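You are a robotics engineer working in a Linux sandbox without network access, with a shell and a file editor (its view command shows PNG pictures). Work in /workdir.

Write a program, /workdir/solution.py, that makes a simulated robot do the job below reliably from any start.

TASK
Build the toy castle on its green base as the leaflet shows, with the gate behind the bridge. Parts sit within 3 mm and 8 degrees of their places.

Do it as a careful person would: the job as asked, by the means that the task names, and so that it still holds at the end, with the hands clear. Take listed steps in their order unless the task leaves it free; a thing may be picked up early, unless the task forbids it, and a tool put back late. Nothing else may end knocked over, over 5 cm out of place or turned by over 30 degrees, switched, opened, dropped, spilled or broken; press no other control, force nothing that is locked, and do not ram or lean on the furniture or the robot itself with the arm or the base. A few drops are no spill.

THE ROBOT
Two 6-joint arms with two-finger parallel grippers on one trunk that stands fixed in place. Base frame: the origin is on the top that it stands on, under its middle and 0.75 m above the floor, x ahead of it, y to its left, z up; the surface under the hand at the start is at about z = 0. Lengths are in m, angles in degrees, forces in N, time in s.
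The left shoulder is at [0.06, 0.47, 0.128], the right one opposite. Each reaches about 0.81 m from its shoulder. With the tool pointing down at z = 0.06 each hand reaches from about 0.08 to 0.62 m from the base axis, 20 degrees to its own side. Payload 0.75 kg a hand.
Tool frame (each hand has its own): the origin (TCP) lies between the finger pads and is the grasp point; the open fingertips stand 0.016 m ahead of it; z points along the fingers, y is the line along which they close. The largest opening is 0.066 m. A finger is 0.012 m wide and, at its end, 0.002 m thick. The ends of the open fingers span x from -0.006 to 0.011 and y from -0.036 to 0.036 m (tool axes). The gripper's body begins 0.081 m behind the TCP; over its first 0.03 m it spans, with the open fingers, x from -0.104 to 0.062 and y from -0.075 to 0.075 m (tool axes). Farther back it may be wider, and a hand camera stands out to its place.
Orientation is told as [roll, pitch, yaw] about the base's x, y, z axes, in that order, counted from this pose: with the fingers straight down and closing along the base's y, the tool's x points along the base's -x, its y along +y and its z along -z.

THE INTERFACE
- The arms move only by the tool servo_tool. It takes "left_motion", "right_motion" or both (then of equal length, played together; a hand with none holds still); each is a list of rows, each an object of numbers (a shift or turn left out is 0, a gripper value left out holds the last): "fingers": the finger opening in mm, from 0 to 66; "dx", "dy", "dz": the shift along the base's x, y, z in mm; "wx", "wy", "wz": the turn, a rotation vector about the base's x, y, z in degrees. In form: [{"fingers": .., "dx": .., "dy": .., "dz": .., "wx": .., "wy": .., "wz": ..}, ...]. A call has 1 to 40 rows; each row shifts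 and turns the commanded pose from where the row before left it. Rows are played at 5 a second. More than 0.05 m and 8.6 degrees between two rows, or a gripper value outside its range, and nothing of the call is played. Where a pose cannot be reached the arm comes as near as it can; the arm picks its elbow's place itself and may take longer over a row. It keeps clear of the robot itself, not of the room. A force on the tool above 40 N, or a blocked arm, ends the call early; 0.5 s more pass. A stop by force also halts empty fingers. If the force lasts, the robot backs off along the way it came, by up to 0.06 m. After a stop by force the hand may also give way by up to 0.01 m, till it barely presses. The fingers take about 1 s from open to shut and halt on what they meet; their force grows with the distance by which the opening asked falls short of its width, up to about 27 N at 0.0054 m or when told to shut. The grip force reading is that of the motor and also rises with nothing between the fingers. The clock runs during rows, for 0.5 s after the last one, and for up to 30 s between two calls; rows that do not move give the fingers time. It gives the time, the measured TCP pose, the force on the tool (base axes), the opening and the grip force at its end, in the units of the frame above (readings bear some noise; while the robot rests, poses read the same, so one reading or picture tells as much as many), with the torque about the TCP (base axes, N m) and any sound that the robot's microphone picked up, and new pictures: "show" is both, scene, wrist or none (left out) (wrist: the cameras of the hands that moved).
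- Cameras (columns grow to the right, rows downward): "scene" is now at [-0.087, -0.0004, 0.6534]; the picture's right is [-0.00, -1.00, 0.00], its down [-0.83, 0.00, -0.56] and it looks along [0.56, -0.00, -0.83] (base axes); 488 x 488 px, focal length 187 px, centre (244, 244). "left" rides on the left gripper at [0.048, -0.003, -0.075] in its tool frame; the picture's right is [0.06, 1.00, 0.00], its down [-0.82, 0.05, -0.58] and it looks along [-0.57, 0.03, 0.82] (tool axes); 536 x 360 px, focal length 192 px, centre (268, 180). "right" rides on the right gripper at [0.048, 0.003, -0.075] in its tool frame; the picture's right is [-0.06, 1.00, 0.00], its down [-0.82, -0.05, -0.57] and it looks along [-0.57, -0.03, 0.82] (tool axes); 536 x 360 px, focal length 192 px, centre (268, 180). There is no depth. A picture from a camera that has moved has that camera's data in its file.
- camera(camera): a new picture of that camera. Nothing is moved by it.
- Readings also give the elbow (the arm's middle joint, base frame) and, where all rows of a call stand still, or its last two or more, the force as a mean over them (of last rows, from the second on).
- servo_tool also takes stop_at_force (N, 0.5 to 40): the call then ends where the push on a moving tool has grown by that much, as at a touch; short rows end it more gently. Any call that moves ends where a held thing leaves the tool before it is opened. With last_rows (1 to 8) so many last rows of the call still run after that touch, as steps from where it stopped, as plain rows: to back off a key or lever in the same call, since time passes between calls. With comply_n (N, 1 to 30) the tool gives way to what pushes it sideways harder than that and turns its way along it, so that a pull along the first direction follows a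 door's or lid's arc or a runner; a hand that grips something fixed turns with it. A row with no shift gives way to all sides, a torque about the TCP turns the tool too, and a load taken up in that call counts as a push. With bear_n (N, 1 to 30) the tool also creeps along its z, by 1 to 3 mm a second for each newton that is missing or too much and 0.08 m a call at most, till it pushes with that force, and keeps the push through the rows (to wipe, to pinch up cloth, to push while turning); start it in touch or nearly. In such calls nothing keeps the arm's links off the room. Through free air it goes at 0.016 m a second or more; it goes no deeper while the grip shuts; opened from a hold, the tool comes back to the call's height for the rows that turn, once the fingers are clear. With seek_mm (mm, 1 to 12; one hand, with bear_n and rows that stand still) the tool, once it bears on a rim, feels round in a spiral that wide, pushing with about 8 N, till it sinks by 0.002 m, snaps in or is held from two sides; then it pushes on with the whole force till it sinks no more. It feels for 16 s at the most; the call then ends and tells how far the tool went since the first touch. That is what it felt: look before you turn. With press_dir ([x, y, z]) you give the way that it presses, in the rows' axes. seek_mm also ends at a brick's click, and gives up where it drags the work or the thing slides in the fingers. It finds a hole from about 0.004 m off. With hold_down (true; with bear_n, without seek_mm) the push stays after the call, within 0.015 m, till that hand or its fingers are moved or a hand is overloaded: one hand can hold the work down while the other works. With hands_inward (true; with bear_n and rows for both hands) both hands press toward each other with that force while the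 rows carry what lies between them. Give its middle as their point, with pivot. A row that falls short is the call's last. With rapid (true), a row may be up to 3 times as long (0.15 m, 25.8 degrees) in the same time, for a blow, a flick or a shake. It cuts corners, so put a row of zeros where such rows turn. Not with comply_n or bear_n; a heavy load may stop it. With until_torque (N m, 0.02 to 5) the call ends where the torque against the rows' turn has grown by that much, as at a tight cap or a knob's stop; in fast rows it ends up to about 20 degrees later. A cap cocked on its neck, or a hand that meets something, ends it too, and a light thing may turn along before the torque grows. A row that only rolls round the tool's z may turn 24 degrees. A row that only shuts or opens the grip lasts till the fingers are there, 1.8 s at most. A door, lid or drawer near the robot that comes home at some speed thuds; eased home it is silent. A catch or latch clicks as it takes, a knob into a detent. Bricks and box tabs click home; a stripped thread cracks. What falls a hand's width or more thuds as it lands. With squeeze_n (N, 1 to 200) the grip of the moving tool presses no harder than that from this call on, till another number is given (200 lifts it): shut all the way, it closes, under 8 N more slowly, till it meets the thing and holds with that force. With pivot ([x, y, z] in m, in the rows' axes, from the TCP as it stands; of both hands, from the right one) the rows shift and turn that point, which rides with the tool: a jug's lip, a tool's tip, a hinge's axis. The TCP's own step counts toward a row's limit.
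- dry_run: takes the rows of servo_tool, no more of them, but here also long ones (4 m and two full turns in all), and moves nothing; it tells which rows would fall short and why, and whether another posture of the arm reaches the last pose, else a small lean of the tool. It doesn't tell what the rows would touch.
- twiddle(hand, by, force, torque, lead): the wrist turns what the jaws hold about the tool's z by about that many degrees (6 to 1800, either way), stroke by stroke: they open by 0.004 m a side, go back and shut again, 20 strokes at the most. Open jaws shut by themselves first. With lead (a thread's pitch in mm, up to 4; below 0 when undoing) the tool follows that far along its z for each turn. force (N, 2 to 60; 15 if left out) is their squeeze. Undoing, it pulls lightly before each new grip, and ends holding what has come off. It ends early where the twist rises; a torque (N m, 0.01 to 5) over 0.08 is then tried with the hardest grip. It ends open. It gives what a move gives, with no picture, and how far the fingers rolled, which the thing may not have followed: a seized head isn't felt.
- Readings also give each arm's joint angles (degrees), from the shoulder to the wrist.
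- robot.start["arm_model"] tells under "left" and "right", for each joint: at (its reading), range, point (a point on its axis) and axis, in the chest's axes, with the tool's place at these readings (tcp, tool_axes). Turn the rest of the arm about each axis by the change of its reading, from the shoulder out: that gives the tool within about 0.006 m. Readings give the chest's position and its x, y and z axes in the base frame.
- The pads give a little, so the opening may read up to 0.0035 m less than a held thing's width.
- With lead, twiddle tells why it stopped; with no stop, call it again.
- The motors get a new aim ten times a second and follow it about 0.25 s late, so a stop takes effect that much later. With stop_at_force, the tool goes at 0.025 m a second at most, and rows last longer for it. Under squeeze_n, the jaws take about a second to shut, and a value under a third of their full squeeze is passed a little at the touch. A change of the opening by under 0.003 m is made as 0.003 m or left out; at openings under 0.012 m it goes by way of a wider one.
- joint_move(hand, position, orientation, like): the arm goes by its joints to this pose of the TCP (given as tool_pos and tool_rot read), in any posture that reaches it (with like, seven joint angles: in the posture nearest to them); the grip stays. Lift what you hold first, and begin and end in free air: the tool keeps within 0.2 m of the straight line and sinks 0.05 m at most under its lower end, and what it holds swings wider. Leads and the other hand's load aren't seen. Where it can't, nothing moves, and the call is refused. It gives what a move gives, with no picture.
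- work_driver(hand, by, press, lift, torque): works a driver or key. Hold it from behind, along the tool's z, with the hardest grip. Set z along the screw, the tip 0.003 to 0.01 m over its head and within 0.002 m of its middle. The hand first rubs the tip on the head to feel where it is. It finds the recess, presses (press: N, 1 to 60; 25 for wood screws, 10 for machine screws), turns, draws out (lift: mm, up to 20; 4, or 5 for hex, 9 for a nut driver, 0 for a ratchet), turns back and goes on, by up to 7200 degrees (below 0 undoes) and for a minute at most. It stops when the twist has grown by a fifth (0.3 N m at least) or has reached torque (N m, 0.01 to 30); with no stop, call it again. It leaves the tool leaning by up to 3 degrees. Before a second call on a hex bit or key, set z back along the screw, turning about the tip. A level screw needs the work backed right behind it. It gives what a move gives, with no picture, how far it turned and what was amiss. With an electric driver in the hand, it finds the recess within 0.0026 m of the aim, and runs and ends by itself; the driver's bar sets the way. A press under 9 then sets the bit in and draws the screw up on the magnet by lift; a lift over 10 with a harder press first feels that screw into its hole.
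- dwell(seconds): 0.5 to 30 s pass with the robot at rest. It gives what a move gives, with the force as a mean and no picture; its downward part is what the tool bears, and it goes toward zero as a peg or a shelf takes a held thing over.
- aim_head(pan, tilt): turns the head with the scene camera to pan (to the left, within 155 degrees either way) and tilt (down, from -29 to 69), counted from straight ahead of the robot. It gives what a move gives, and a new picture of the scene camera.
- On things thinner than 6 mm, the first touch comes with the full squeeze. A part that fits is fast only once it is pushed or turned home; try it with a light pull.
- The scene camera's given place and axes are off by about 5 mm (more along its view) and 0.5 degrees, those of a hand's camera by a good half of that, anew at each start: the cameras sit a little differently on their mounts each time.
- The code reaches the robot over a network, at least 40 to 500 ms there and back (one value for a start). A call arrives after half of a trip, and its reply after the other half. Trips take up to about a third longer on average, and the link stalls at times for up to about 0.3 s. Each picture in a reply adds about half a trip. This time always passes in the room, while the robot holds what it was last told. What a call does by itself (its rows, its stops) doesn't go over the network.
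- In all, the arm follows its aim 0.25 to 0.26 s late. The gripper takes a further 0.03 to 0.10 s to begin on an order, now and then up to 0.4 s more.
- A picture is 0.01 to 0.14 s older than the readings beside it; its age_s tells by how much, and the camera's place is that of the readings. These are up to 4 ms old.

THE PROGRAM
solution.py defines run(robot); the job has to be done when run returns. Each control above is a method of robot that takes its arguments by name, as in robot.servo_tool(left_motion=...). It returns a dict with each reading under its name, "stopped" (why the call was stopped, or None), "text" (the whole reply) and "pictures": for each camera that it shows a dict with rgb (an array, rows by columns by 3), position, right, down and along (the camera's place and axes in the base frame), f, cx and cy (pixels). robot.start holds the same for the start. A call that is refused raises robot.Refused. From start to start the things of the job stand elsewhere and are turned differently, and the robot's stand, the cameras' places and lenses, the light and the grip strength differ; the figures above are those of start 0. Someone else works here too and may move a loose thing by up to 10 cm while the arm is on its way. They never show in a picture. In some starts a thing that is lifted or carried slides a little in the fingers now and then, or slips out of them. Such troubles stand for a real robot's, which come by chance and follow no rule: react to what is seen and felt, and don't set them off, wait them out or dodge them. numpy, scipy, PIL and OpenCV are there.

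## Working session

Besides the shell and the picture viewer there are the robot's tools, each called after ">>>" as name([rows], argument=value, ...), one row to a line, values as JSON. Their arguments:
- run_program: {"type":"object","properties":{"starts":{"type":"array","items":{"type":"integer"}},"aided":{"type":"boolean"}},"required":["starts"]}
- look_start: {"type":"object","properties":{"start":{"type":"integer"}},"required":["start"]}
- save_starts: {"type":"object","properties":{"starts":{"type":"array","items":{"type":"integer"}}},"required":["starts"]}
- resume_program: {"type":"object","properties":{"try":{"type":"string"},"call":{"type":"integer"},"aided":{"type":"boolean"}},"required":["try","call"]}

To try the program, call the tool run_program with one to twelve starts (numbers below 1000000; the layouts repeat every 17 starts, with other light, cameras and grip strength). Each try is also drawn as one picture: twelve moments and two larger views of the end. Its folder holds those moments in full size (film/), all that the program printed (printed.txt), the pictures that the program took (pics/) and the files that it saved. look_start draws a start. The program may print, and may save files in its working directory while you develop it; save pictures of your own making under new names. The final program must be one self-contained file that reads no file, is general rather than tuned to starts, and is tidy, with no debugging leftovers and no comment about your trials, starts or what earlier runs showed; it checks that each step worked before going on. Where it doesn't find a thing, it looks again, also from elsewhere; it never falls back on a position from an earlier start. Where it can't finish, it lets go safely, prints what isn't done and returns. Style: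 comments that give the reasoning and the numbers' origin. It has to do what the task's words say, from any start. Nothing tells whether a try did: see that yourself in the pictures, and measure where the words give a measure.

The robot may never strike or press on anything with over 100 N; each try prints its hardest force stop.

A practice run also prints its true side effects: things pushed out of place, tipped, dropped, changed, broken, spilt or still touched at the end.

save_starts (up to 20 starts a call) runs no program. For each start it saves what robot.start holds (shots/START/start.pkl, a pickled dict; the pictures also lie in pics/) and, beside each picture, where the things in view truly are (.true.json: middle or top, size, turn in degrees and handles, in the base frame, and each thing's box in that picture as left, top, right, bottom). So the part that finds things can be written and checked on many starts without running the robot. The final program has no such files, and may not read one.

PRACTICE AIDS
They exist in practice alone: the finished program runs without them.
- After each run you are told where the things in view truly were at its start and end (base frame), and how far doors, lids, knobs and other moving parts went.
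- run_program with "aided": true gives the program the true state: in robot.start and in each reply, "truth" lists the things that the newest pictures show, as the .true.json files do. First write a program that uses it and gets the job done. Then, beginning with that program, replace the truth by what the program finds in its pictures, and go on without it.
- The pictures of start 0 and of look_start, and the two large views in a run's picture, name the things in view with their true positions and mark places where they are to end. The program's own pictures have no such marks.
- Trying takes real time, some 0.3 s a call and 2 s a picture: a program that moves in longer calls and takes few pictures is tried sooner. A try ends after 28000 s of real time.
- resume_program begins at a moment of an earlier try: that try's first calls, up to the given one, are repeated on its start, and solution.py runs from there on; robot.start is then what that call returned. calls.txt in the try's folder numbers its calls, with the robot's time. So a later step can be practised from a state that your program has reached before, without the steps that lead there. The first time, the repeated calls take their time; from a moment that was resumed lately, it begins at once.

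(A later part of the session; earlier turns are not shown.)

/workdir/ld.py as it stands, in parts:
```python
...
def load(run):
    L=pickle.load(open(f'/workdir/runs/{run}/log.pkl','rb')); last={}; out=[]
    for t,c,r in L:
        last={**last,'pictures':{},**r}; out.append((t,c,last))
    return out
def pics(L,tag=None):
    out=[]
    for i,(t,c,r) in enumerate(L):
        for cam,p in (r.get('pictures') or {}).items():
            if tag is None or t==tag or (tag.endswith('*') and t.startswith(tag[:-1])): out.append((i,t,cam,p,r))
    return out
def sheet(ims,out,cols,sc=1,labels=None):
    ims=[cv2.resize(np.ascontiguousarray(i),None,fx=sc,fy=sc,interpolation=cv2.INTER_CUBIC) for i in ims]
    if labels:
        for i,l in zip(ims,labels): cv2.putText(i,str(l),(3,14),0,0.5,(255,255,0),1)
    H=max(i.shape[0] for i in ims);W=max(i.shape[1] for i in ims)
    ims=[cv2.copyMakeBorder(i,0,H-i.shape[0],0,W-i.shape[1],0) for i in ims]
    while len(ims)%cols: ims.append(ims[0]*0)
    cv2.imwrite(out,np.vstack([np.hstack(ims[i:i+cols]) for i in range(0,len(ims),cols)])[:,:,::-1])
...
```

```bash
cd /workdir; cat dev/xlib.py dev/pm.py dev/t7.py dev/t6.py dev/e3.py dev/e4.py ld.py
```

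```text
import numpy as np, pickle, os, time
from scipy.spatial.transform import Rotation as Rot
R0=np.diag([-1.,1,-1])
def rot_of(rpy): return Rot.from_euler('xyz',rpy,degrees=True).as_matrix()@R0
def rv(v): return Rot.from_rotvec(np.radians(v)).as_matrix()
def lg(R): return np.degrees(Rot.from_matrix(R).as_rotvec())
LOG=[]
class X:
    def __init__(s,robot):
        s.r=robot; s.last=robot.start
        s.cmd={h:s.pose(h) for h in('left','right')}
    def pose(s,h): return np.array(s.last[h+'_tool_pos']),rot_of(s.last[h+'_tool_rot'])
    def rec(s,tag,r):
        s.last={**s.last,**r}
        LOG.append((tag,{h:(c[0].copy(),c[1].copy()) for h,c in s.cmd.items()},r))
    def go(s,h,p,R=None,fingers=None,step=0.03,ang=6,hold=2,tag='',**kw):
        p0,Ra=s.cmd[h]; p=np.array(p,float); R=Ra if R is None else R
        w=lg(R@Ra.T); d=p-p0
        n=int(max(1,np.ceil(np.linalg.norm(d)/step),np.ceil(np.linalg.norm(w)/ang)))
        row=dict(zip(['dx','dy','dz','wx','wy','wz'],map(float,[*(d*1000/n),*(w/n)])))
        if fingers is not None: row['fingers']=fingers
        rows=[row]*n+[{'dx':0.}]*hold
        while rows:
            k=dict(kw)
            if len(rows)>40: k.pop('show',None)
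            r=s.r.servo_tool(**{h+'_motion':rows[:40]},**k); rows=rows[40:]
        s.cmd[h]=(p,R); s.rec(tag,r)
        q,Q=s.pose(h)
        print(tag,h,'t',r['time_s'],'cmd',np.round(p*1000,1),'err',np.round((q-p)*1000,1),np.round(lg(Q@R.T),1),'F',r[h+'_ft_force'],'w',r[h+'_grip_width'],r['stopped'])
        return r
    def save(s):
        pickle.dump(LOG,open('log.pkl','wb'))
def down(yaw=0,pitch=0,roll=0):
    # pitch>0 leans the fingers forward (toward the side the camera looks to)
    return rv([0,0,yaw])@rv([0,-pitch,0])@rv([roll,0,0])@R0
L1,L2,L3,A0=0.30594,0.3,0.2,11.31
SH={'left':np.array([0.06,0.47,0.128]),'right':np.array([0.06,-0.47,0.128])}
SG={'left':-1,'right':1}
def Ry(a): return rv([0,a,0])
def Rz(a): return rv([0,0,a])
def fk(h,q):
    s=SG[h]; A=Rz(s*q[0]); e=SH[h]+A@Ry(q[1]+A0)@[0,0,L1]; B=A@Ry(q[1]+q[2]); w=e+B@[0,0,L2]
    R=B@Rz(s*q[3])@Ry(q[4])@Rz(s*q[5]); return w+R[:,2]*L3,R
def ik(h,p,R):
    s=SG[h]; w=p-R[:,2]*L3-SH[h]; d=np.linalg.norm(w)
    if d>L1+L2-1e-4: return None
    a=np.degrees(np.arctan2(w[1],w[0])); el=np.degrees(np.arccos((d*d-L1*L1-L2*L2)/(2*L1*L2)))
    up=np.degrees(np.arctan2(np.hypot(w[0],w[1]),w[2])-np.arccos((d*d+L1*L1-L2*L2)/(2*L1*d)))
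    q1=up-A0; q2=el+A0; M=(Rz(a)@Ry(q1+q2)).T@R
    q4=np.degrees(np.arccos(np.clip(M[2,2],-1,1))); q3=np.degrees(np.arctan2(M[1,2],M[0,2])); q5=np.degrees(np.arctan2(M[2,1],-M[2,0]))
    return np.array([s*a,q1,q2,s*q3,q4,s*q5])
def okq(q): return q is not None and -100<q[1]<68 and 25<q[2]<172 and abs(q[3])<170 and 8<q[4]<123 and abs(q[5])<170
CAM={'left':np.array([0.048,-0.003,-0.075]),'right':np.array([0.048,0.003,-0.075])}
def view(h,tgt,dist,yaw,pitch,off=17):
    R=down(yaw,pitch); d=R@[-np.sin(np.radians(off)),0,np.cos(np.radians(off))]
    return np.array(tgt)-d*dist-R@CAM[h],R
from cal import *
def nominal(h):
    s=1 if h=='left' else -1
    z=unit(np.array([-0.5735,0.0343*s,0.8184])); x=np.array([0.0597*s,0.9982,0]); x=unit(x-z*(x@z))
    return pose((47.5,-3*s,-75.6),np.c_[x,np.cross(z,x),z])
def finger_lines(s):
    f=lambda *p:[(x,s*y,z) for x,y,z in p]+[(1,0,0)]
    return Shape([],[f((-1.8,0.1,16.3),(-22.1,5.7,-40)),f((8.1,0.1,16.3),(-1.8,0.1,16.3)),f((8.1,1.9,16.3),(16.2,19.5,-24.4)),f((24.4,9,-43.1),(24.4,22,-43.1))],1.0)
def finger_solid(s):
    f=lambda L:[(x,s*y,z) for x,y,z in L]
    return Shape([Solid(f([(8.1,0.1,16.3),(-1.8,0.1,16.3),(8.1,1.9,16.3),(-1.8,1.9,16.3),(-25,6.5,-48),(21,5,-38),(19,25,-37),(-24,26,-48)]),'black'),
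      box('black',(-24,24.6),(s*5.6,s*27),(-43,-56)),box('black',(-20,19),(s*6,s*36),(-56,-81))],spacing=30)
FL=[finger_lines(1),finger_lines(-1)]; FS=[finger_solid(1),finger_solid(-1)]
def fingers(sh,w,T=np.eye(4)): return [Body(T@pose((0,s*w/2,0)),x) for s,x in zip((1,-1),sh)]
def mount(p,h,w):
    v=View(p,nominal(h)); bs=fingers(FL,w)
    f=[(b,*v.edge_points(b,[],4.0)) for b in bs]
    loc=carry(inverse(v.T),np.vstack([carry(b.T,b.shape.points[i]) for b,i,*_ in f])); nr=np.vstack([x[3] for x in f])
    o=grid(span(8,1),span(8,1),span(9,1.5)); sc=v.scores(loc-o[:,None],nr,5); v.T=v.T@pose(o[sc.argmax()])
    F=Fit([v],bs,{v:[3,3,3,.25,.25,.25]}); return v.T,F.quality()
def mounts(L):
    r=L[0][2]; return {h:mount(r['pictures'][h],h,r[h+'_grip_width']*1000)[0] for h in('left','right')}
def wview(P,M):
    i,t,h,p,r=P
    hand=Body(tool(r,h)); v=View(p,hand.T@M[h],hand); v.read=hand.T.copy(); v.tag=(i,t,h); v.r=r
    for b in fingers(FS,r[h+'_grip_width']*1000,hand.T): v.hide(b,3)
    v.hidden[-8:]=1
    return v
def polar(r,a): return (r*np.cos(np.radians(a)),r*np.sin(np.radians(a)))
def base(P):
    plate=[]
    for z,w in((0,P.w),(P.h-P.bev,P.w),(P.h,P.w-2*P.bev)):
        for k in range(6):
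            for s in(-1,1): plate.append((*(turn(0,0,60*k)@[w/2,s*(w/2*np.tan(np.pi/6)-P.cut),0])[:2],z))
    so=[Solid(plate,'green',35)]
    for a in(0,120,240): so.append(hexagon('green',(P.h,P.sw),(P.sz,P.sw),(P.st,P.stw),at=polar(P.R,a)))
    so.append(hexagon('green',(P.h,P.kw),(P.kz,P.kw),(P.kt,P.ktw)))
    for x in(P.p1,P.p2): so.append(cylinder('green',(P.h,P.pw),(P.pz,P.pw),(P.pt,P.ptw),at=(x,0)))
    n=(0,0,1); h=P.h
    li=polyline([(*polar(P.tri,a),h) for a in(0,120,240,360)],n)
    li+=[((P.m1,-70,h),(P.m1,70,h),n),((P.m2,-80,h),(P.m2,80,h),n)]
    li+=polyline([(-123,P.py,h),(P.px,P.py,h),(P.px,-P.py,h),(-123,-P.py,h)],n)
    return so,li
BASE=dict(w=251,h=14,bev=1,cut=7,R=84,sw=45,sz=22,st=24,stw=41,kw=24,kz=24,kt=26,ktw=20,p1=-62,p2=-92,pw=6,pz=22,pt=24,ptw=3,tri=72,m1=-55,m2=-90,px=-94,py=21)
BASE.update(w=251.15,h=12,bev=0.6,cut=4,R=85,sw=44.6,sz=21.85,st=24.1,stw=40.8,kw=26.6,kz=23.9,kt=26.2,ktw=23,p1=-65,p2=-95,pw=5.7,pz=20.5,pt=22,ptw=3.4,tri=85,m1=-61.3,m2=-94.3,px=-97.7,py=20.3)
def tower(P):
    so=[hexagon('grey',(0,P.w),(P.h,P.w)),hexagon('grey',(P.h,P.pw),(P.pz,P.pw),(P.pt,P.ptw))]
    for a in(-30,30):
        for s in(-1,1):
            R=turn(0,0,a); xs=(P.w/2-0.5,P.rx)
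            so.append(Solid([R@[x,s*y,z] for x in xs for y in(P.ri,P.ro) for z in(0,P.rz)],'grey'))
            so.append(Solid([R@[x,s*(y+f),z] for x in xs for y in(P.ri,P.ro) for z,f in((P.rz,0),(P.rt,P.fl))],'grey'))
    return so,[]
TOWER=dict(w=52,h=62,pw=44.6,pz=68,pt=70,ptw=40.8,rx=33,ri=7,ro=9,rz=46,rt=50,fl=1)
def turret(P):
    return [hexagon('cream',(0,P.w),(P.h,P.w)),hexagon('cream',(P.h,P.cw),(P.ct,P.cw)),cylinder('cream',(P.ct,P.pw),(P.pz,P.pw),(P.pt,P.ptw))],[]
TURRET=dict(w=52,h=44,cw=56,ct=49,pw=14,pz=67,pt=69,ptw=11)
def keep(P):
    return [hexagon('white',(0,P.w),(P.h,P.w)),hexagon('white',(P.h,P.cw),(P.ct,P.cw)),cylinder('white',(P.ct,P.pw),(P.pz,P.pw),(P.pt,P.ptw))],[]
KEEP=dict(w=35,h=122,cw=40,ct=128,pw=6,pz=138,pt=140,ptw=4)
def flag(P):
    return [cylinder('red',(0,P.dw),(P.dz,P.dw)),cylinder('red',(P.dz,P.sw),(P.sz,P.sw),(P.st,P.stw)),cylinder('red',(P.st,P.pw),(P.top,P.pw)),
            Solid([(x,y,z) for x,z in((1.5,P.f0),(1.5,P.f1),(P.fx,P.fz)) for y in(-P.ft,P.ft)],'red')],[]
FLAG=dict(dw=23,dz=4,sw=14,sz=17,st=20,stw=8,pw=5,top=70,f0=50,f1=69,fx=30.5,fz=60,ft=0.8)
def merlons(P,c): return [box(c,(x-P.mw,x+P.mw),(-P.t,P.t),(P.h,P.top)) for x in(-P.m2,-P.m1,P.m1,P.m2)]
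def batt(P): return [box('grey',(-P.l,P.l),(-P.t,P.t),(0,P.h))]+merlons(P,'grey'),[]
BATT=dict(l=47,t=6,h=50,top=58,mw=6.3,m1=10,m2=29.5)
def gate(P):
    so=[box('beige',(s*P.a,s*P.l),(-P.t,P.t),(0,P.h)) for s in(-1,1)]
    so+=[Solid([(s*x,y,z) for x,z in((P.a,P.a0),(P.a,P.h),(P.ax,P.h),(P.ax,P.a1)) for y in(-P.t,P.t)],'beige') for s in(-1,1)]
    so+=[box('beige',(-P.ax,P.ax),(-P.t,P.t),(P.a1,P.h))]
    return so+merlons(P,'beige'),[]
GATE=dict(BATT,a=15,a0=26,a1=35,ax=5)
def bridge(P):
    so=[box('brown',(-P.l,P.l),(-P.i,P.i),(0,P.d))]+[box('brown',(-P.l,P.l),(s*P.i,s*P.o),(0,P.h)) for s in(-1,1)]
    li=[]
    for x in(-P.hx,P.hx):
        for z,n in((P.d,1),(0,-1)):
            c=rings([(z,P.hw)],12,(x,0)); li+=polyline(c+c[:1],(0,0,n))
    return so,li
BRIDGE=dict(l=28,i=18,o=22,d=6,h=18,hx=15,hw=7.5)
def roof(P): return [hexagon('dark',(0,P.w),(P.z,P.w2),(P.top,0))],[]
ROOF=dict(w=70.5,z=1,w2=71,top=99)
def roof(P): return [hexagon('dark',(0,P.w),(P.top,P.tw))],[]
ROOF=dict(w=71,top=99,tw=1)
KIND={'castle base':'base','grey tower':'tower','cream turret':'turret','white keep':'keep','red flag':'flag','beige gate':'gate','grey battlement':'batt','brown bridge':'bridge','brown roof':'roof'}
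def truth_pose(t):
    k=KIND[t['name']]; c=np.array(t['centre'])*1000; y=t['yaw']
    off={'tower':(3.5,1.5,0),'flag':(9.5,0,0)}.get(k,(0,0,0)); p=c-turn(0,0,y)@off; p[2]=t['foot_top_z'][0]*1000
    return k,pose(p,yaw=y+{'base':90,'tower':30,'turret':90,'keep':90,'bridge':90}.get(k,0))
def lock(v,bs,half=7):
    best=None; rel=inverse(v.T)@v.parent.T
    for g in aim_guesses(v,bs,bs,half):
        v.T=g; v.parent.T=v.T@rel
        F=Fit([v],bs,{v.parent:[10,10,10,5,5,5]},(8,5,3,2)); q=F.quality()[0]
        if best is None or q>best[0]: best=(q,v.T,v.parent.T)
    q,v.T,v.parent.T=best; return q
def seek(v,b,half=18,rots=None):
    T0=b.T.copy(); c=[]
    for w in (rots if rots is not None else grid(span(5,5),span(5,5),span(5,5))):
        b.T=T0; b.T=nudge(np.r_[0,0,0,w],b.middle())@T0; i,px,nr,ln=v.edge_points(b,[],5.0)
        if len(i)<10: continue
        loc=carry(inverse(v.T)@b.T,b.shape.points[i]); o=grid(span(half,2),span(half,2),span(half,6))
        o=o@np.linalg.qr(np.c_[unit(loc.mean(0)),[1,0,0],[0,1,0]])[0][:,[1,2,0]].T
        sc=v.scores((loc+o[:,None]).astype('f4'),nr,5); c.append((sc.max(),shifted(b.T,v.T[:3,:3]@o[sc.argmax()])))
    best=None
    for s,T in sorted(c,key=lambda x:-x[0])[:3]:
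        b.T=T; F=Fit([v],[b],{b:[10,10,10,5,5,5]},(6,4,2.5,2)); q=F.quality()[0]
        if best is None or q>best[0]: best=(q,b.T)
    b.T=best[1]; return best[0]
def windows(r,hw,z0,z1):
    li=[]
    for k in range(6):
        R=turn(0,0,30+60*k); o=[(hw*np.cos(a),z1+hw*np.sin(a)) for a in np.radians(np.arange(0,181,45))]
        o=[(hw,z0)]+o+[(-hw,z0),(hw,z0)]; li+=polyline([R@[r,y,z] for y,z in o],R[:,0])
    return li
def mouth(w,sides=6,z=0):
    c=rings([(z,w)],sides); return polyline(c+c[:1],(0,0,-1))
_t,_k,_f=turret,keep,flag
def turret(P): return _t(P)[0],windows(P.w/2,P.ww,P.w0,P.w1)+mouth(P.iw)
def keep(P): return _k(P)[0],windows(P.w/2,P.ww,P.w0,P.w1)+mouth(P.iw)
def flag(P): return [cylinder('red',(0,P.dw),(P.dz,P.dw)),cylinder('red',(P.dz,P.sw),(P.st,P.sw)),cylinder('red',(P.st,P.pw),(P.top,P.pw)),
            Solid([(x,y,z) for x,z in((1.5,P.f0),(1.5,P.f1),(P.fx,P.fz)) for y in(-0.6,0.6)],'red')],mouth(P.iw,12)
TURRET=dict(w=52,h=40,cw=56,ct=45,pw=13.7,pz=67,pt=69,ptw=11,ww=4.5,w0=11,w1=24,iw=46)
KEEP=dict(w=34.2,h=119.5,cw=40.2,ct=127.8,pw=6,pz=138,pt=140,ptw=3.6,ww=3,w0=94,w1=106,iw=28)
FLAG=dict(dw=23.4,dz=3,sw=14.4,st=18,pw=4.8,top=70,f0=47.5,f1=68,fx=30.4,fz=58,iw=7.5)
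def bridge(P):
    so=[box('brown',(-P.dl,P.dl),(-P.i,P.i),(0,P.d))]+[box('brown',(-P.l,P.l),(s*P.i,s*P.o),(0,P.h)) for s in(-1,1)]
    li=[]
    for x in(-P.hx,P.hx):
        for z,n in((P.d,1),(0,-1)):
            c=rings([(z,P.hw)],12,(x,0)); li+=polyline(c+c[:1],(0,0,n))
    return so,li
BRIDGE=dict(l=28,dl=27.5,i=18.3,o=21.8,d=5.2,h=17.5,hx=15,hw=7.7)
def roof(P): return [hexagon('dark',(0,P.w),(P.top,P.tw))],[]
ROOF=dict(w=70.5,top=99,tw=3.5)
TOWER=dict(w=52,h=61.8,pw=44.7,pz=67.8,pt=70,ptw=40.9,rx=32.9,ri=6.7,ro=9.2,rz=49,rt=55,fl=1)
BATT.update(t=5.9,mw=6,m1=10.15,m2=30.4); GATE.update(t=5.9,mw=6,m1=10.15,m2=30.4,a=16.5,a0=24,a1=36,ax=4.3)
from pm import *
from b_shapes import SHAPES
import json,glob
NAME={'batt':'battlement'}
def truth_bodies(tr):
    out=[]
    for k,T in (truth_pose(t) for t in tr if t['name'] in KIND):
        b=Body(T,SHAPES[NAME.get(k,k)]); b.kind=NAME.get(k,k); out.append(b)
    return out
def start_truth(s):
    tr={}
    for f in glob.glob(f'/workdir/shots/{s}/pics/*.true.json'):
        t=json.load(open(f)); t=t if isinstance(t,list) else t['things']
        for x in t: tr[(x['name'],tuple(x['centre'][:2]))]=x
    return list(tr.values())
def labels(v,bs):
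    H,W=v.hidden.shape; px=np.stack(np.meshgrid(np.arange(W),np.arange(H)),-1).reshape(-1,2); rays=v.rays(px); eye=v.T[:3,3]
    t=np.where(rays[:,2]<0,-eye[2]/rays[:,2],1e9); P=eye+rays*t[:,None]
    lab=np.where((P[:,0]>80)&(P[:,0]<500)&(abs(P[:,1])<520),0,-1)
    for k,b in enumerate(bs):
        d=b.cast(eye,rays)[0]; m=d<t; t[m]=d[m]; lab[m]=k+1
    lab=lab.reshape(H,W); lab[v.hidden>0]=-1
    return lab
if __name__=='__main__':
  S={}; ims=[]
  for s in range(17):
    d=pickle.load(open(f'/workdir/shots/{s}/start.pkl','rb')); bs=truth_bodies(start_truth(s))
    for h in('left','right'):
        M={h:mount(d['pictures'][h],h,d[h+'_grip_width']*1000)[0]}
        v=wview((0,'',h,d['pictures'][h],d),M); q=lock(v,bs,8)
        if q<0.6: print('bad',s,h,q); continue
        lab=labels(v,bs); white=np.median(v.rgb[lab==0],0); L=np.log((v.rgb+4)/(white+4))
        F=np.dstack([L.mean(2),L[...,0]-L[...,1],L[...,1]-L[...,2]])
        if h=='left' and s in(0,3,4,7,10,13): ims.append(v.rgb[::-1,::-1].astype('u1'))
        for k,n in enumerate(['table']+[b.kind for b in bs]):
            m=cv2.erode((lab==k).astype('u1'),np.ones((3,3)))>0
            if m.sum()>40: S.setdefault(n,[]).append(F[m][np.random.permutation(m.sum())[:300]])
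        S.setdefault('white',[]).append(white[None])
  for n,a in S.items():
    med=np.array([np.median(x,0) for x in a]); a=np.vstack(a); print(f'{n:10}',len(med),*np.percentile(a,[5,25,50,75,95],0).T,'| sd of medians',med.std(0))
  sheet(ims,'/workdir/tmp/a.png',3,1); pickle.dump(S,open('/workdir/tmp/t7.pkl','wb'))
from pm import *
import xlib
from scipy.optimize import least_squares
D=pickle.load(open('/workdir/tmp/t5.pkl','rb'))
def chain(h,q):
    s=xlib.SG[h]; Ry,Rz=xlib.Ry,xlib.Rz; A=Rz(s*q[0]); S=xlib.SH[h]*1000; e=S+A@Ry(q[1]+11.31)@[0,0,305.94]; B=A@Ry(q[1]+q[2]); w=e+B@[0,0,300]
    C=B@Rz(s*q[3]); R=C@Ry(q[4])@Rz(s*q[5]); t=w+R[:,2]*200
    ax=np.array([s*UP,A[:,1],A[:,1],s*B[:,2],C[:,1],s*R[:,2]]); pt=np.array([S,S,e,w,w,w])
    J=np.vstack([np.radians(np.cross(ax,t-pt)).T,ax.T])
    g=lambda c,k:np.cross(c-pt[k],[0,0,-1e-3])@ax[k]
    cg=w+R[:,2]*100
    G=np.array([0,g(cg,1)+.7*g((e+w)/2,1)+.8*g((S+e)/2,1),g(cg,2)+.7*g((e+w)/2,2),g(cg,3),g(cg,4),0])
    X=np.c_[np.vstack([np.radians(np.cross(np.eye(3)[:2],t-S)).T,np.eye(3)[:2].T]),np.vstack([np.array([unit(e-S),unit(w-e),R[:,2]]).T,np.zeros((3,3))])]
    return J,G,R,X
for run,rows in D.items():
  for h in('left','right'):
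    R=[r for r in rows if r[0][2]==h]
    E=np.array([offset(r[1],r[2]) for r in R]); Q=[xlib.ik(h,r[1][:3,3]/1000,r[1][:3,:3]) for r in R]
    C=[chain(h,q) for q in Q]
    print(run,h,'mean',E.mean(0),'sd',E.std(0))
    if '-v' in sys.argv:
        for r,e,q,c in zip(R,E,Q,C): print(r[0][1],q.round(0),e.round(1),np.linalg.solve(c[0],e).round(1))
    W=np.array([1,1,1,4,4,4.])
    def fit(name,cols,sd):
        A=np.array([cols(*c) for c in C]); n=A.shape[2]
        x=np.linalg.lstsq(np.vstack([(A*W[:,None]).reshape(-1,n),np.diag(1/np.array(sd))]),np.r_[(E*W).ravel(),np.zeros(n)],rcond=None)[0]
        print('  ',name,x,'res',(E-A@x).std(0)); return E-A@x
    tl=lambda R:np.block([[R,0*R],[0*R,R]])

    I=np.eye(6)
    fit('j+xyz',lambda J,G,R,X:np.c_[J,I[:,:3]],[5]*6+[10]*3)
    fit('j+base',lambda J,G,R,X:np.c_[J,I[:,:3],X[:,:2]],[5]*6+[10]*3+[2]*2)
    fit('j+len',lambda J,G,R,X:np.c_[J,X[:,2:]],[5]*6+[10]*3)
    fit('j+xyz+sag',lambda J,G,R,X:np.c_[J,I[:,:3],(J*G)[:,1:3]],[5]*6+[10]*3+[5]*2)
    fit('j+xyz+tool',lambda J,G,R,X:np.c_[J,I[:,:3],tl(R)[:,:5]],[5]*6+[10]*3+[5]*3+[1]*2)
    fit('j+base+sag+tool',lambda J,G,R,X:np.c_[J,I[:,:3],X[:,:2],(J*G)[:,1:3],tl(R)[:,:5]],[5]*6+[10]*3+[2]*2+[5]*2+[5]*3+[1]*2)
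def run(robot):
    x=X(robot); x.rec('start',robot.start); rng=np.random.default_rng(3)
    T={t['name']:t for t in robot.start['truth']}
    def ok(h,p,R):
        p0,Ra=x.cmd[h]
        return all(okq(ik(h,p0+(p-p0)*f,rv(f*lg(R@Ra.T))@Ra)) for f in np.linspace(0.1,1,10))
    import builtins; pr=builtins.print
    def go(h,p,R=None,**k):
        p=np.array(p,float); R=x.cmd[h][1] if R is None else R
        if not ok(h,p,R): pr('UNREACH',h,k.get('tag')); return
        builtins.print=lambda *a:None
        try: r=x.go(h,p,R,**k)
        finally: builtins.print=pr
        if r['stopped']: x.cmd[h]=x.pose(h); pr(r['stopped'])
    home={'left':np.array([0.25,0.40,0.26]),'right':np.array([0.25,-0.40,0.26])}
    try:
        for h in home: go(h,home[h],down(0,0),tag='home')
        x.rec('scene',robot.camera(camera='scene'))
        b=np.array([0.333,0,0.016])
        for h,s in (('left',-1),('right',1)):
            n=0
            while n<16:
                tg=b+np.r_[rng.uniform(-.05,.05,2),0] if n<9 else np.array([rng.uniform(.2,.38),-s*rng.uniform(.2,.35),0])
                yaw=np.degrees(np.arctan2(*(tg-SH[h])[1::-1]))+rng.uniform(-1,1)*(140 if n%2 else 60)
                p,R=view(h,tg,rng.uniform(.24,.34),yaw,rng.uniform(-15,35),25)
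                q=ik(h,p,R)
                if not(0.18<p[2]<0.3 and p[0]<0.42 and p[0]>0.12 and (p-R[:,2]*.1-R[:,0]*.1)[0]<0.46 and ok(h,p,R) and np.hypot(*(p-R[:,2]*.2-SH[h])[:2])>0.15): continue
                go(h,p,R,tag='cal',show='wrist'); n+=1
            go(h,[0.27,-s*0.15,0.22],down(0,0),tag='mid')
            R=down(60*s,30); p=np.array([0.30,-s*0.03,0.085])
            go(h,p+[0,0,.12],R,tag='over'); go(h,p,R,tag='at',hold=0)
            for t in(.5,.5,1,2,4): x.rec('dwell',robot.dwell(seconds=t))
            for a in range(3):
                for sg in(1,-1):
                    go(h,p+np.eye(3)[a]*sg*0.03,tag='away'); go(h,p,tag='back',show='wrist')
            for sg in(1,-1):
                go(h,p,rv([0,0,20*sg])@R,tag='away'); go(h,p,R,tag='back',show='wrist')
            if h=='left':
                for a in range(3):
                    go(h,p+[0,0,.04],tag='away'); go(h,p,tag='back0')
                    for d in [1]*6+[-1]*12+[1]*6: go(h,x.cmd[h][0]+np.eye(3)[a]*d*(0.002 if a==2 else 0.001),tag='step%d'%a,hold=0)
                go(h,p+[0,0,.04],tag='away'); go(h,p,tag='back0')
                for d in [1]*4+[-1]*8+[1]*4: go(h,p,rv([0,0,.5*d])@x.cmd[h][1],tag='step5',hold=0)
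            go(h,p+[0,0,.04],R,tag='away')
            for i in range(14): go(h,x.cmd[h][0]-[0,0,.005],tag='desc',hold=0)
            go(h,p+[0,0,.14],R,tag='over',hold=0)
            for t in(.5,.5,1,2,4): x.rec('dwell',robot.dwell(seconds=t))
            go(h,home[h],down(0,0),tag='home')
    finally:
        x.save()
def run(robot):
    x=X(robot); x.rec('start',robot.start); h='left'
    import builtins; pr=builtins.print
    def go(p,R=None,**k):
        builtins.print=lambda *a:None
        try: r=x.go(h,p,R,**k)
        finally: builtins.print=pr
    def rpy(R): return Rot.from_matrix(R@R0).as_euler('xyz',degrees=True).tolist()
    try:
        p,R=np.array([0.3,0.3,0.25]),down(-35,10)
        r=robot.joint_move(hand=h,position=p.tolist(),orientation=rpy(R)); x.cmd[h]=(p,R); x.rec('jm',r); print(r['text'][:420])
        for a in (60,-60,-120,120): go(p,R@Rz(a),tag='roll'); go(p,R,tag='roll')
        p,R=np.array([0.30,0.03,0.095]),down(-60,30)
        go(p+[0,0,.12],R,tag='over'); go(p,R,tag='at')
        q=ik(h,p,R)
        for j,st,n in((0,.03,24),(0,-.03,20),(1,.2,3),(1,.03,20),(1,-.15,14),(2,.1,16),(2,.03,12),(4,.05,20),(3,.1,14),(5,.1,14)):
            for i in range(n):
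                q[j]+=st; go(*fk(h,q),tag=f'j{j} {st}',hold=1)
        print(robot.dry_run(left_motion=[{'dx':-170,'dy':370,'dz':0}])['text'])
        print(robot.dry_run(left_motion=[{'dx':10,'dy':10,'dz':0}]))
        print(robot.dry_run(left_motion=[{'dx':-250,'dy':-30,'dz':0}])['text'])
    finally:
        x.save()
import pickle,numpy as np,cv2
def load(run):
    L=pickle.load(open(f'/workdir/runs/{run}/log.pkl','rb')); last={}; out=[]
    for t,c,r in L:
        last={**last,'pictures':{},**r}; out.append((t,c,last))
    return out
def pics(L,tag=None):
    out=[]
    for i,(t,c,r) in enumerate(L):
        for cam,p in (r.get('pictures') or {}).items():
            if tag is None or t==tag or (tag.endswith('*') and t.startswith(tag[:-1])): out.append((i,t,cam,p,r))
    return out
def sheet(ims,out,cols,sc=1,labels=None):
    ims=[cv2.resize(np.ascontiguousarray(i),None,fx=sc,fy=sc,interpolation=cv2.INTER_CUBIC) for i in ims]
    if labels:
        for i,l in zip(ims,labels): cv2.putText(i,str(l),(3,14),0,0.5,(255,255,0),1)
    H=max(i.shape[0] for i in ims);W=max(i.shape[1] for i in ims)
    ims=[cv2.copyMakeBorder(i,0,H-i.shape[0],0,W-i.shape[1],0) for i in ims]
    while len(ims)%cols: ims.append(ims[0]*0)
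    cv2.imwrite(out,np.vstack([np.hstack(ims[i:i+cols]) for i in range(0,len(ims),cols)])[:,:,::-1])
def grid(im,x0,y0,x1,y1,sc,ga=1.0,step=20):
    """upright crop with pixel grid (upright coords: u'=536-u, v'=360-v; pixel edges at integers)"""
    c=(255*(im[::-1,::-1][y0:y1,x0:x1]/255.)**ga).astype('u1')
    c=cv2.resize(c,None,fx=sc,fy=sc,interpolation=cv2.INTER_CUBIC)
    for x in range(-(-x0//step)*step,x1,step):
        cv2.putText(c,str(x),(int((x-x0)*sc)-10,10),0,0.35,(255,255,0),1)
        for y in range(-(-y0//step)*step,y1,step): cv2.circle(c,(int((x-x0)*sc),int((y-y0)*sc)),1,(0,255,255),-1)
    for y in range(-(-y0//step)*step,y1,step): cv2.putText(c,str(y),(0,int((y-y0)*sc)+4),0,0.35,(255,255,0),1)
    return c
```

View /workdir/start0/pics/000_scene.png

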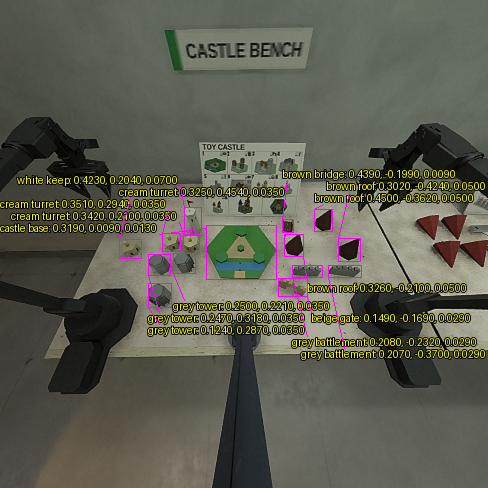

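```bash
cd /workdir; ls tmp; python -c "
import ld
for r in ['003_start1','004_start1']:
    L=ld.load(r); print(r,[(i,t,c) for i,t,c,p,_ in ld.pics(L)])
"; ls runs/004_start1 runs/005_start5 | head -40
```

```text
a.png
b.png
c.png
m0.png
m1.png
m2.png
t2.pkl
t5.pkl
t7.pkl
v.py
003_start1 [(0, 'start', 'scene'), (0, 'start', 'right'), (0, 'start', 'left'), (1, 'a', 'right'), (2, 'leaf', 'right'), (3, 'leaf', 'right'), (4, 'leaf', 'right'), (5, 'leaf', 'right'), (6, 'leaf', 'right'), (7, 'leaf', 'right'), (8, 'leaf', 'right'), (9, 'base', 'right'), (10, 'base', 'right'), (11, 'base', 'right'), (14, 'bridge', 'right'), (17, 'gate', 'right'), (19, 'towers', 'left'), (20, 'towers', 'left'), (21, 'towers', 'left'), (22, 'towers', 'left'), (23, 'turret', 'left'), (25, 'keep', 'left')]
004_start1 [(0, 'start', 'scene'), (0, 'start', 'right'), (0, 'start', 'left'), (4, 'base', 'right'), (7, 'base', 'right'), (10, 'base', 'right'), (13, 'base', 'right'), (16, 'base', 'right'), (20, 'base', 'left'), (23, 'base', 'left'), (26, 'base', 'left'), (29, 'base', 'left'), (32, 'base', 'left'), (39, 'tower_pre', 'left'), (43, 'tower_at', 'left'), (45, 'tower_held', 'left'), (50, 'tower_shown', 'right'), (52, 'tower_shown', 'right'), (54, 'tower_shown', 'right'), (56, 'tower_shown', 'right'), (58, 'tower_shown', 'right'), (60, 'tower_shown', 'right'), (62, 'tower_shown', 'right'), (64, 'tower_shown', 'right'), (77, 'turret_pre', 'left'), (81, 'turret_at', 'left'), (83, 'turret_held', 'left'), (88, 'turret_shown', 'right'), (90, 'turret_shown', 'right'), (92, 'turret_shown', 'right'), (94, 'turret_shown', 'right'), (96, 'turret_shown', 'right'), (98, 'turret_shown', 'right'), (100, 'turret_shown', 'right'), (102, 'turret_shown', 'right'), (115, 'keep_pre', 'left'), (119, 'keep_at', 'left'),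 (121, 'keep_held', 'left'), (126, 'keep_shown', 'right'), (128, 'keep_shown', 'right'), (130, 'keep_shown', 'right'), (132, 'keep_shown', 'right'), (134, 'keep_shown', 'right'), (136, 'keep_shown', 'right'), (138, 'keep_shown', 'right'), (140, 'keep_shown', 'right'), (153, 'flag_pre', 'left'), (157, 'flag_at', 'left'), (159, 'flag_held', 'left'), (164, 'flag_shown', 'right'), (166, 'flag_shown', 'right'), (168, 'flag_shown', 'right'), (170, 'flag_shown', 'right'), (172, 'flag_shown', 'right'), (174, 'flag_shown', 'right'), (176, 'flag_shown', 'right'), (178, 'flag_shown', 'right'), (191, 'gate_pre', 'right'), (195, 'gate_at', 'right'), (197, 'gate_held', 'right'), (202, 'gate_shown', 'left'), (204, 'gate_shown', 'left'), (206, 'gate_shown', 'left'), (208, 'gate_shown', 'left'), (210, 'gate_shown', 'left'), (212, 'gate_shown', 'left'), (214, 'gate_shown', 'left'), (216, 'gate_shown', 'left'), (229, 'batt_pre', 'right'), (233, 'batt_at', 'right'), (235, 'batt_held', 'right'), (240, 'batt_shown', 'left'), (242, 'batt_shown', 'left'), (244, 'batt_shown', 'left'), (246, 'batt_shown', 'left'), (248, 'batt_shown', 'left'), (250, 'batt_shown', 'left'), (252, 'batt_shown', 'left'), (254, 'batt_shown', 'left'), (267, 'bridge_pre', 'right'), (271, 'bridge_at', 'right'), (273, 'bridge_held', 'right'), (278, 'bridge_shown', 'left'), (280, 'bridge_shown', 'left'), (282, 'bridge_shown', 'left'), (284, 'bridge_shown', 'left'), (286, 'bridge_shown', 'left'), (288, 'bridge_shown', 'left'), (290, 'bridge_shown', 'left'), (292, 'bridge_shown', 'left'), (305, 'roof_pre', 'right'), (309, 'roof_at', 'right'), (311, 'roof_held', 'right'), (316, 'roof_shown', 'left'), (318, 'roof_shown', 'left'), (320, 'roof_shown', 'left'), (322, 'roof_shown', 'left'), (324, 'roof_shown', 'left'), (326, 'roof_shown',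 'left'), (328, 'roof_shown', 'left'), (330, 'roof_shown', 'left')]
runs/004_start1:
calls.txt
film
film.png
log.pkl
pics
printed.txt
solution.py

runs/005_start5:
calls.txt
film
film.png
log.pkl
pics
printed.txt
solution.py
```

```bash
cd /workdir; python -c "
import ld
L=ld.load('003_start1'); P=[p for i,t,c,p,_ in ld.pics(L,'leaf')]
ld.sheet([p['rgb'][::-1,::-1] for p in P[:6]],'tmp/a.png',2,1.7)
"; sed -n 1,40p runs/004_start1/calls.txt
```

```text
1 2.7 s servo_tool
2 5.3 s servo_tool
3 8.9 s servo_tool
4 10.6 s servo_tool
5 12.6 s servo_tool
6 15.3 s servo_tool
7 17.5 s servo_tool
8 19.9 s servo_tool
9 21.9 s servo_tool
10 24.3 s servo_tool
11 26.9 s servo_tool
12 29.2 s servo_tool
13 31.5 s servo_tool
14 34.1 s servo_tool
15 36.5 s servo_tool
16 38.6 s servo_tool
17 41.0 s servo_tool
18 44.8 s servo_tool
19 48.3 s servo_tool
20 50.1 s servo_tool
21 52.0 s servo_tool
22 54.9 s servo_tool
23 57.1 s servo_tool
24 59.5 s servo_tool
25 61.5 s servo_tool
26 63.9 s servo_tool
27 66.5 s servo_tool
28 68.7 s servo_tool
29 71.0 s servo_tool
30 73.6 s servo_tool
31 76.0 s servo_tool
32 78.2 s servo_tool
33 80.5 s servo_tool
34 84.3 s servo_tool
35 88.3 s servo_tool
36 90.3 s servo_tool
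37 91.9 s servo_tool
38 93.5 s servo_tool
39 94.1 s camera
40 96.7 s servo_tool
```

View /workdir/tmp/a.png

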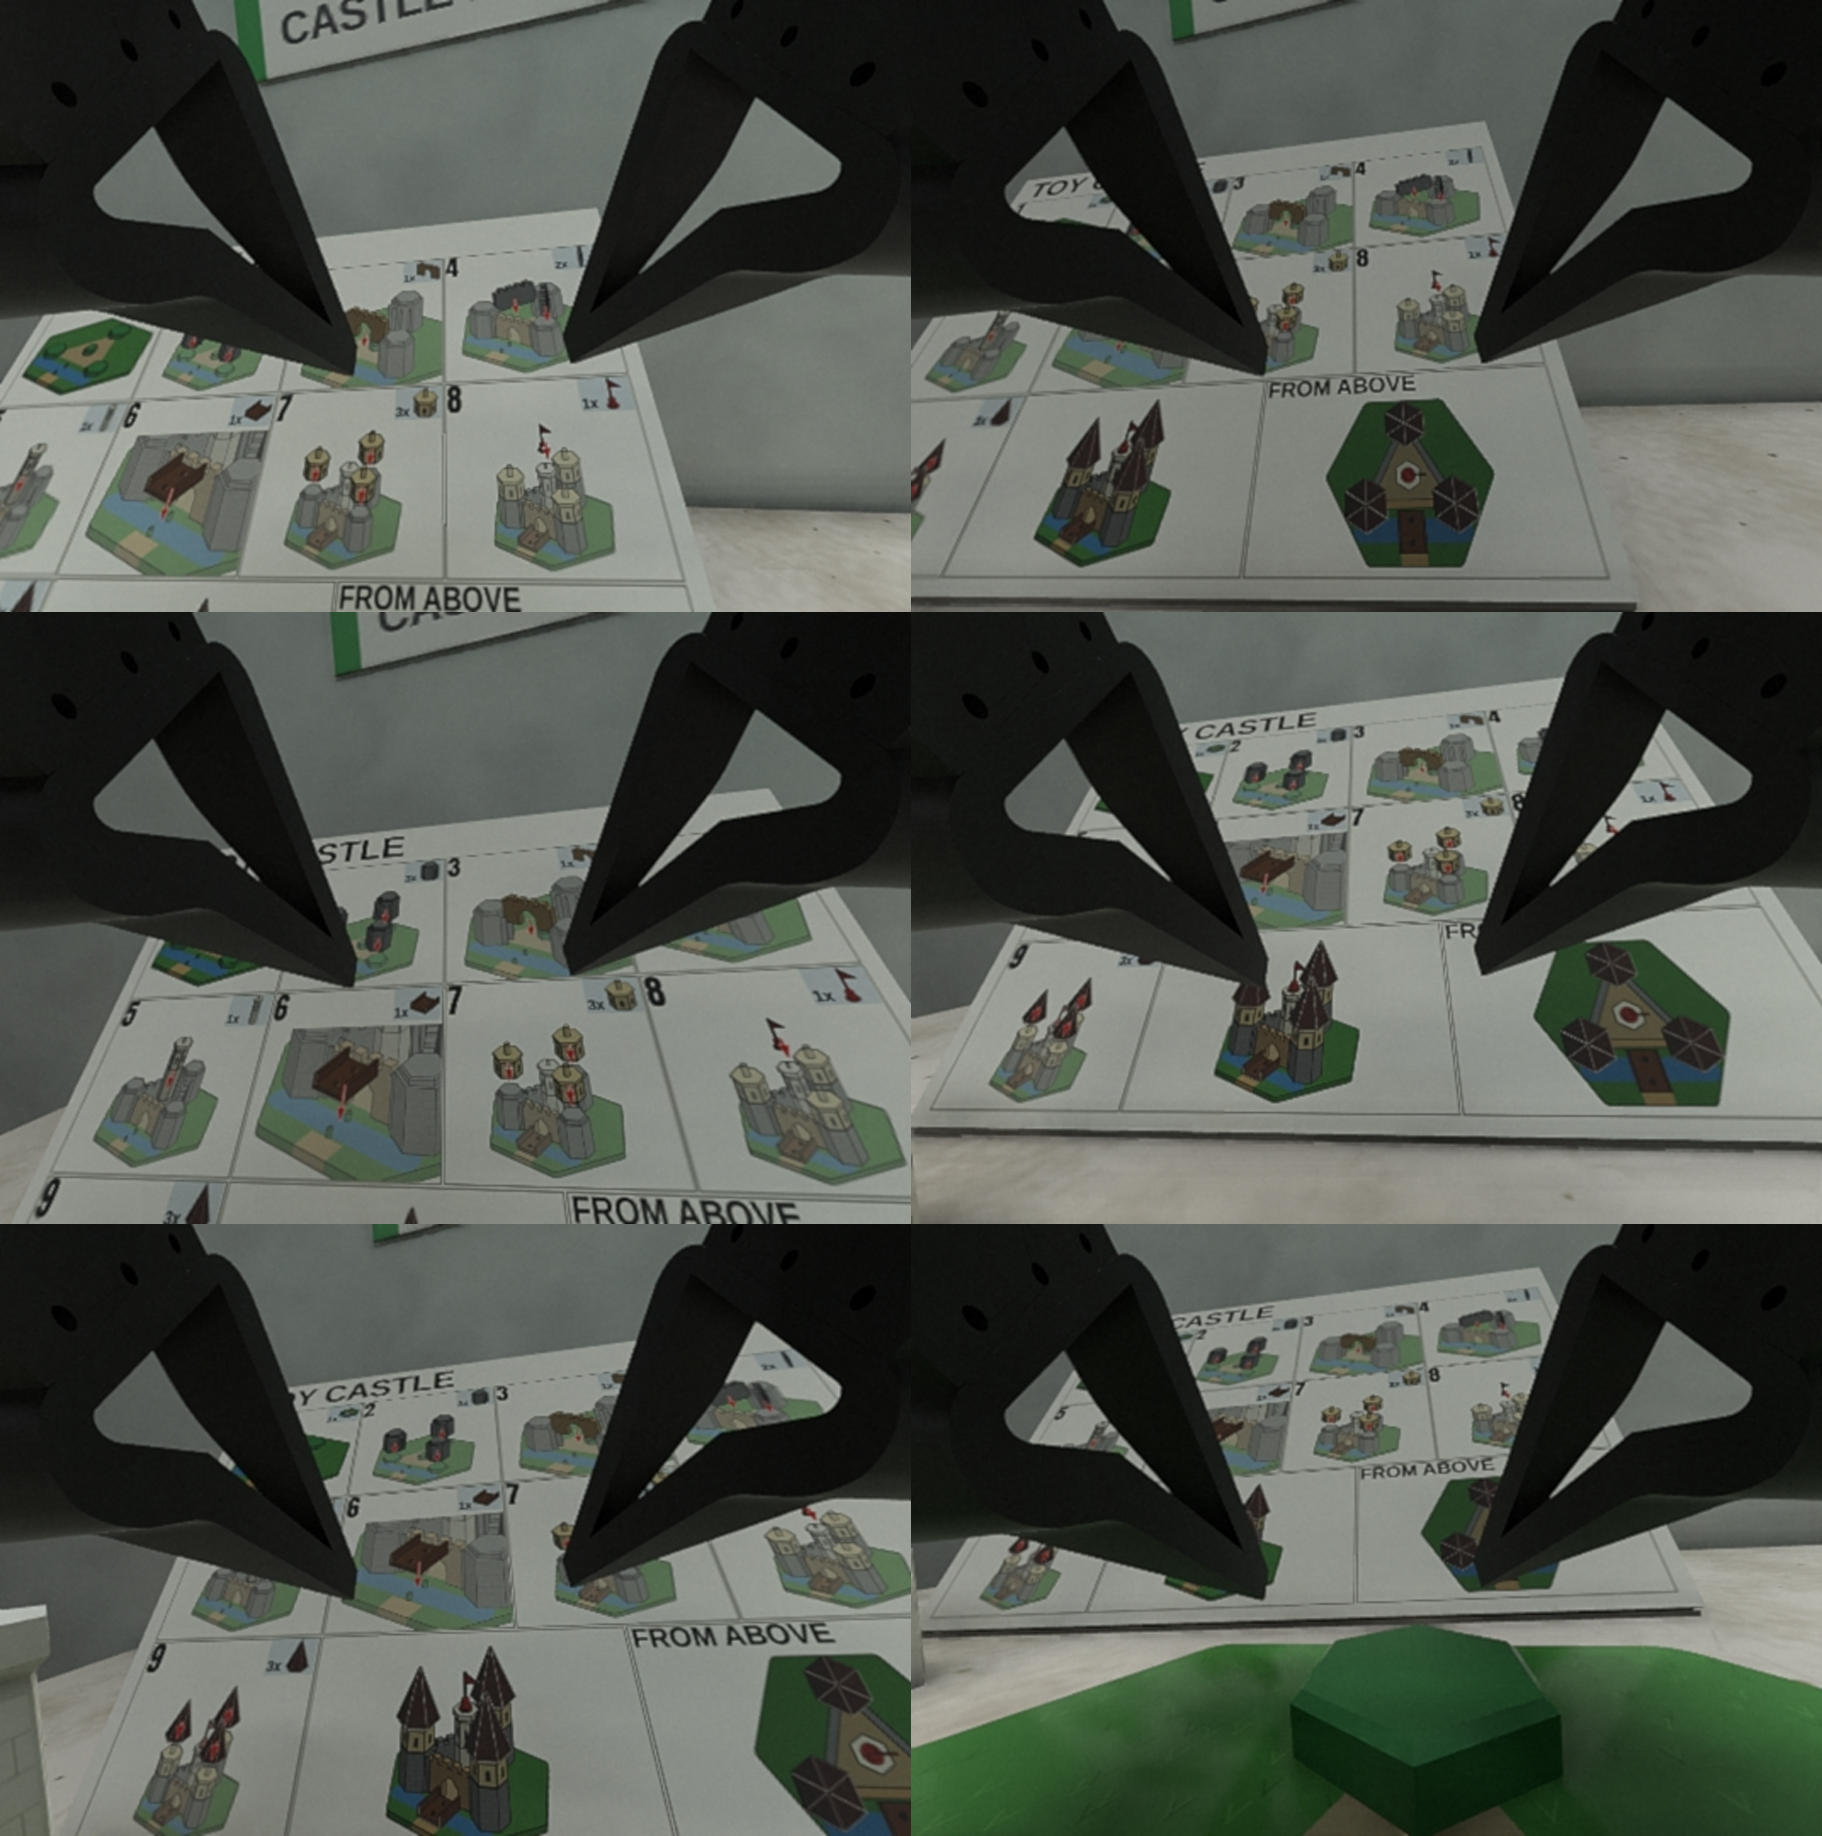

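```bash
cd /workdir; python - <<'E'
import pickle,ld
L=ld.load('005_start5'); r=L[0][2]
print({k:(type(v).__name__) for k,v in r.items()})
p=r['pictures']['left']; print({k:v for k,v in p.items() if k!='rgb'})
print(L[5][2]['text'][:900])
L=ld.load('004_start1')
for i in range(38,50):
    t,c,r=L[i]; print(i,t,r['time_s'],r['left_tool_pos'],r['left_grip_width'],r['left_gripper_force'],r['stopped'])
E
ls runs/004_start1/pics | head -8; cat runs/004_start1/pics/$(ls runs/004_start1/pics | head -1); df -h /workdir | tail -1; du -sh runs/*
```

```text
{'pictures': 'dict', 'stopped': 'NoneType', 'text': 'str', 'time_s': 'float', 'left_tool_pos': 'list', 'left_tool_rot': 'list', 'left_ft_force': 'list', 'left_wrist_torque': 'list', 'left_grip_width': 'float', 'left_gripper_force': 'float', 'left_joint angles': 'list', 'left_elbow': 'list', 'right_tool_pos': 'list', 'right_tool_rot': 'list', 'right_ft_force': 'list', 'right_wrist_torque': 'list', 'right_grip_width': 'float', 'right_gripper_force': 'float', 'right_joint angles': 'list', 'right_elbow': 'list', 'chest position': 'list', 'chest axes': 'list', 'head pan, tilt': 'list', 'truth': 'list', 'arm_model': 'dict'}
{'position': array([ 0.2404, -0.0114,  0.2865]), 'right': array([-0.0548,  0.9984,  0.0157]), 'down': array([0.8207, 0.036 , 0.5703]), 'along': array([ 0.5688,  0.0442, -0.8212]), 'f': 191.7, 'cx': 268.0, 'cy': 180.0, 'age_s': 0.041}
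time_s: 11.8
left_tool_pos: [0.2566, 0.0269, 0.2174]
left_tool_rot: [0.8, -5.8, -5.5]
left_ft_force: [3.3, -9.1, 3.0]
left_mean force: [3.57, -9.27, 3.05]
left_wrist_torque: [0.13, 0.12, 0.01]
left_grip_width: 0.066
left_gripper_force: 0.0
left_joint angles: [68.3, 24.9, 0.0, 57.2, -5.5, 96.0, 62.2]
left_elbow: [0.1271, 0.3019, 0.375]
right_tool_pos: [0.2492, -0.4021, 0.2609]
right_tool_rot: [0.2, 0.3, -0.2]
right_ft_force: [1.8, 1.4, 1.7]
right_mean force: [2.07, 0.88, 1.49]
right_wrist_torque: [-0.05, 0.04, -0.02]
right_grip_width: 0.066
right_gripper_force: 0.1
right_joint angles: [19.5, -29.3, 0.0, 111.3, 0.3, 98.3, 19.6]
right_elbow: [-0.03, -0.502, 0.4189]
left joints allow a turn about the tool's z of: [230.0, -110.0]
chest position: [0.0, -0.0001, 0.1277]
chest axes: [[1.0, 0.0, 0.0], [0.0, 1.0, 0.0], [0.0, 0.0, 1.0]]
head pan, tilt: [-1.2, 51.3]
38 fine 93.5 [0.1936, 0.2039, 0.1188] 0.066 0.0 None
39 tower_pre 93.5 [0.1936, 0.2039, 0.1188] 0.066 0.0 None
40 tower_at 96.7 [0.1927, 0.2023, 0.0552] 0.066 0.1 None
41 fine 98.4 [0.193, 0.2035, 0.0507] 0.066 0.1 None
42 fine 100.1 [0.1939, 0.2042, 0.0498] 0.066 0.1 None
43 tower_at 100.1 [0.1939, 0.2042, 0.0498] 0.066 0.1 None
44 close 104.1 [0.1942, 0.2046, 0.0493] 0.0516 9.5 None
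45 tower_held 106.8 [0.1929, 0.2066, 0.141] 0.0336 0.1 stopped in row 6 (left hand): the held thing left the tool; the commanded pose is now the measured one
46 mid 109.5 [0.2188, 0.2464, 0.2973] 0.0 6.7 None
47 viewer 114.1 [0.2189, 0.2462, 0.2985] 0.0 6.1 None
48 present 117.1 [0.2006, 0.0409, 0.2282] 0.0 5.7 None
49 viewer 119.1 [0.2007, 0.0407, 0.2283] 0.0 6.1 None
000_left.json
000_left.png
000_right.json
000_right.png
000_scene.json
000_scene.png
005_right.json
005_right.png
{"position": [0.3494, 0.4668, 0.3482], "right": [-0.0585, 0.9983, 0.0038], "down": [0.8246, 0.0462, 0.5639], "along": [0.5627, 0.036, -0.8258], "f": 191.7, "cx": 268.0, "cy": 180.0, "age_s": 0.025}/dev/vda        252G  1.7G   80G   3% /
920K	runs/002_start1
22M	runs/003_start1
88M	runs/004_start1
49M	runs/005_start5
47M	runs/005_start8
6.2M	runs/006_start3
```

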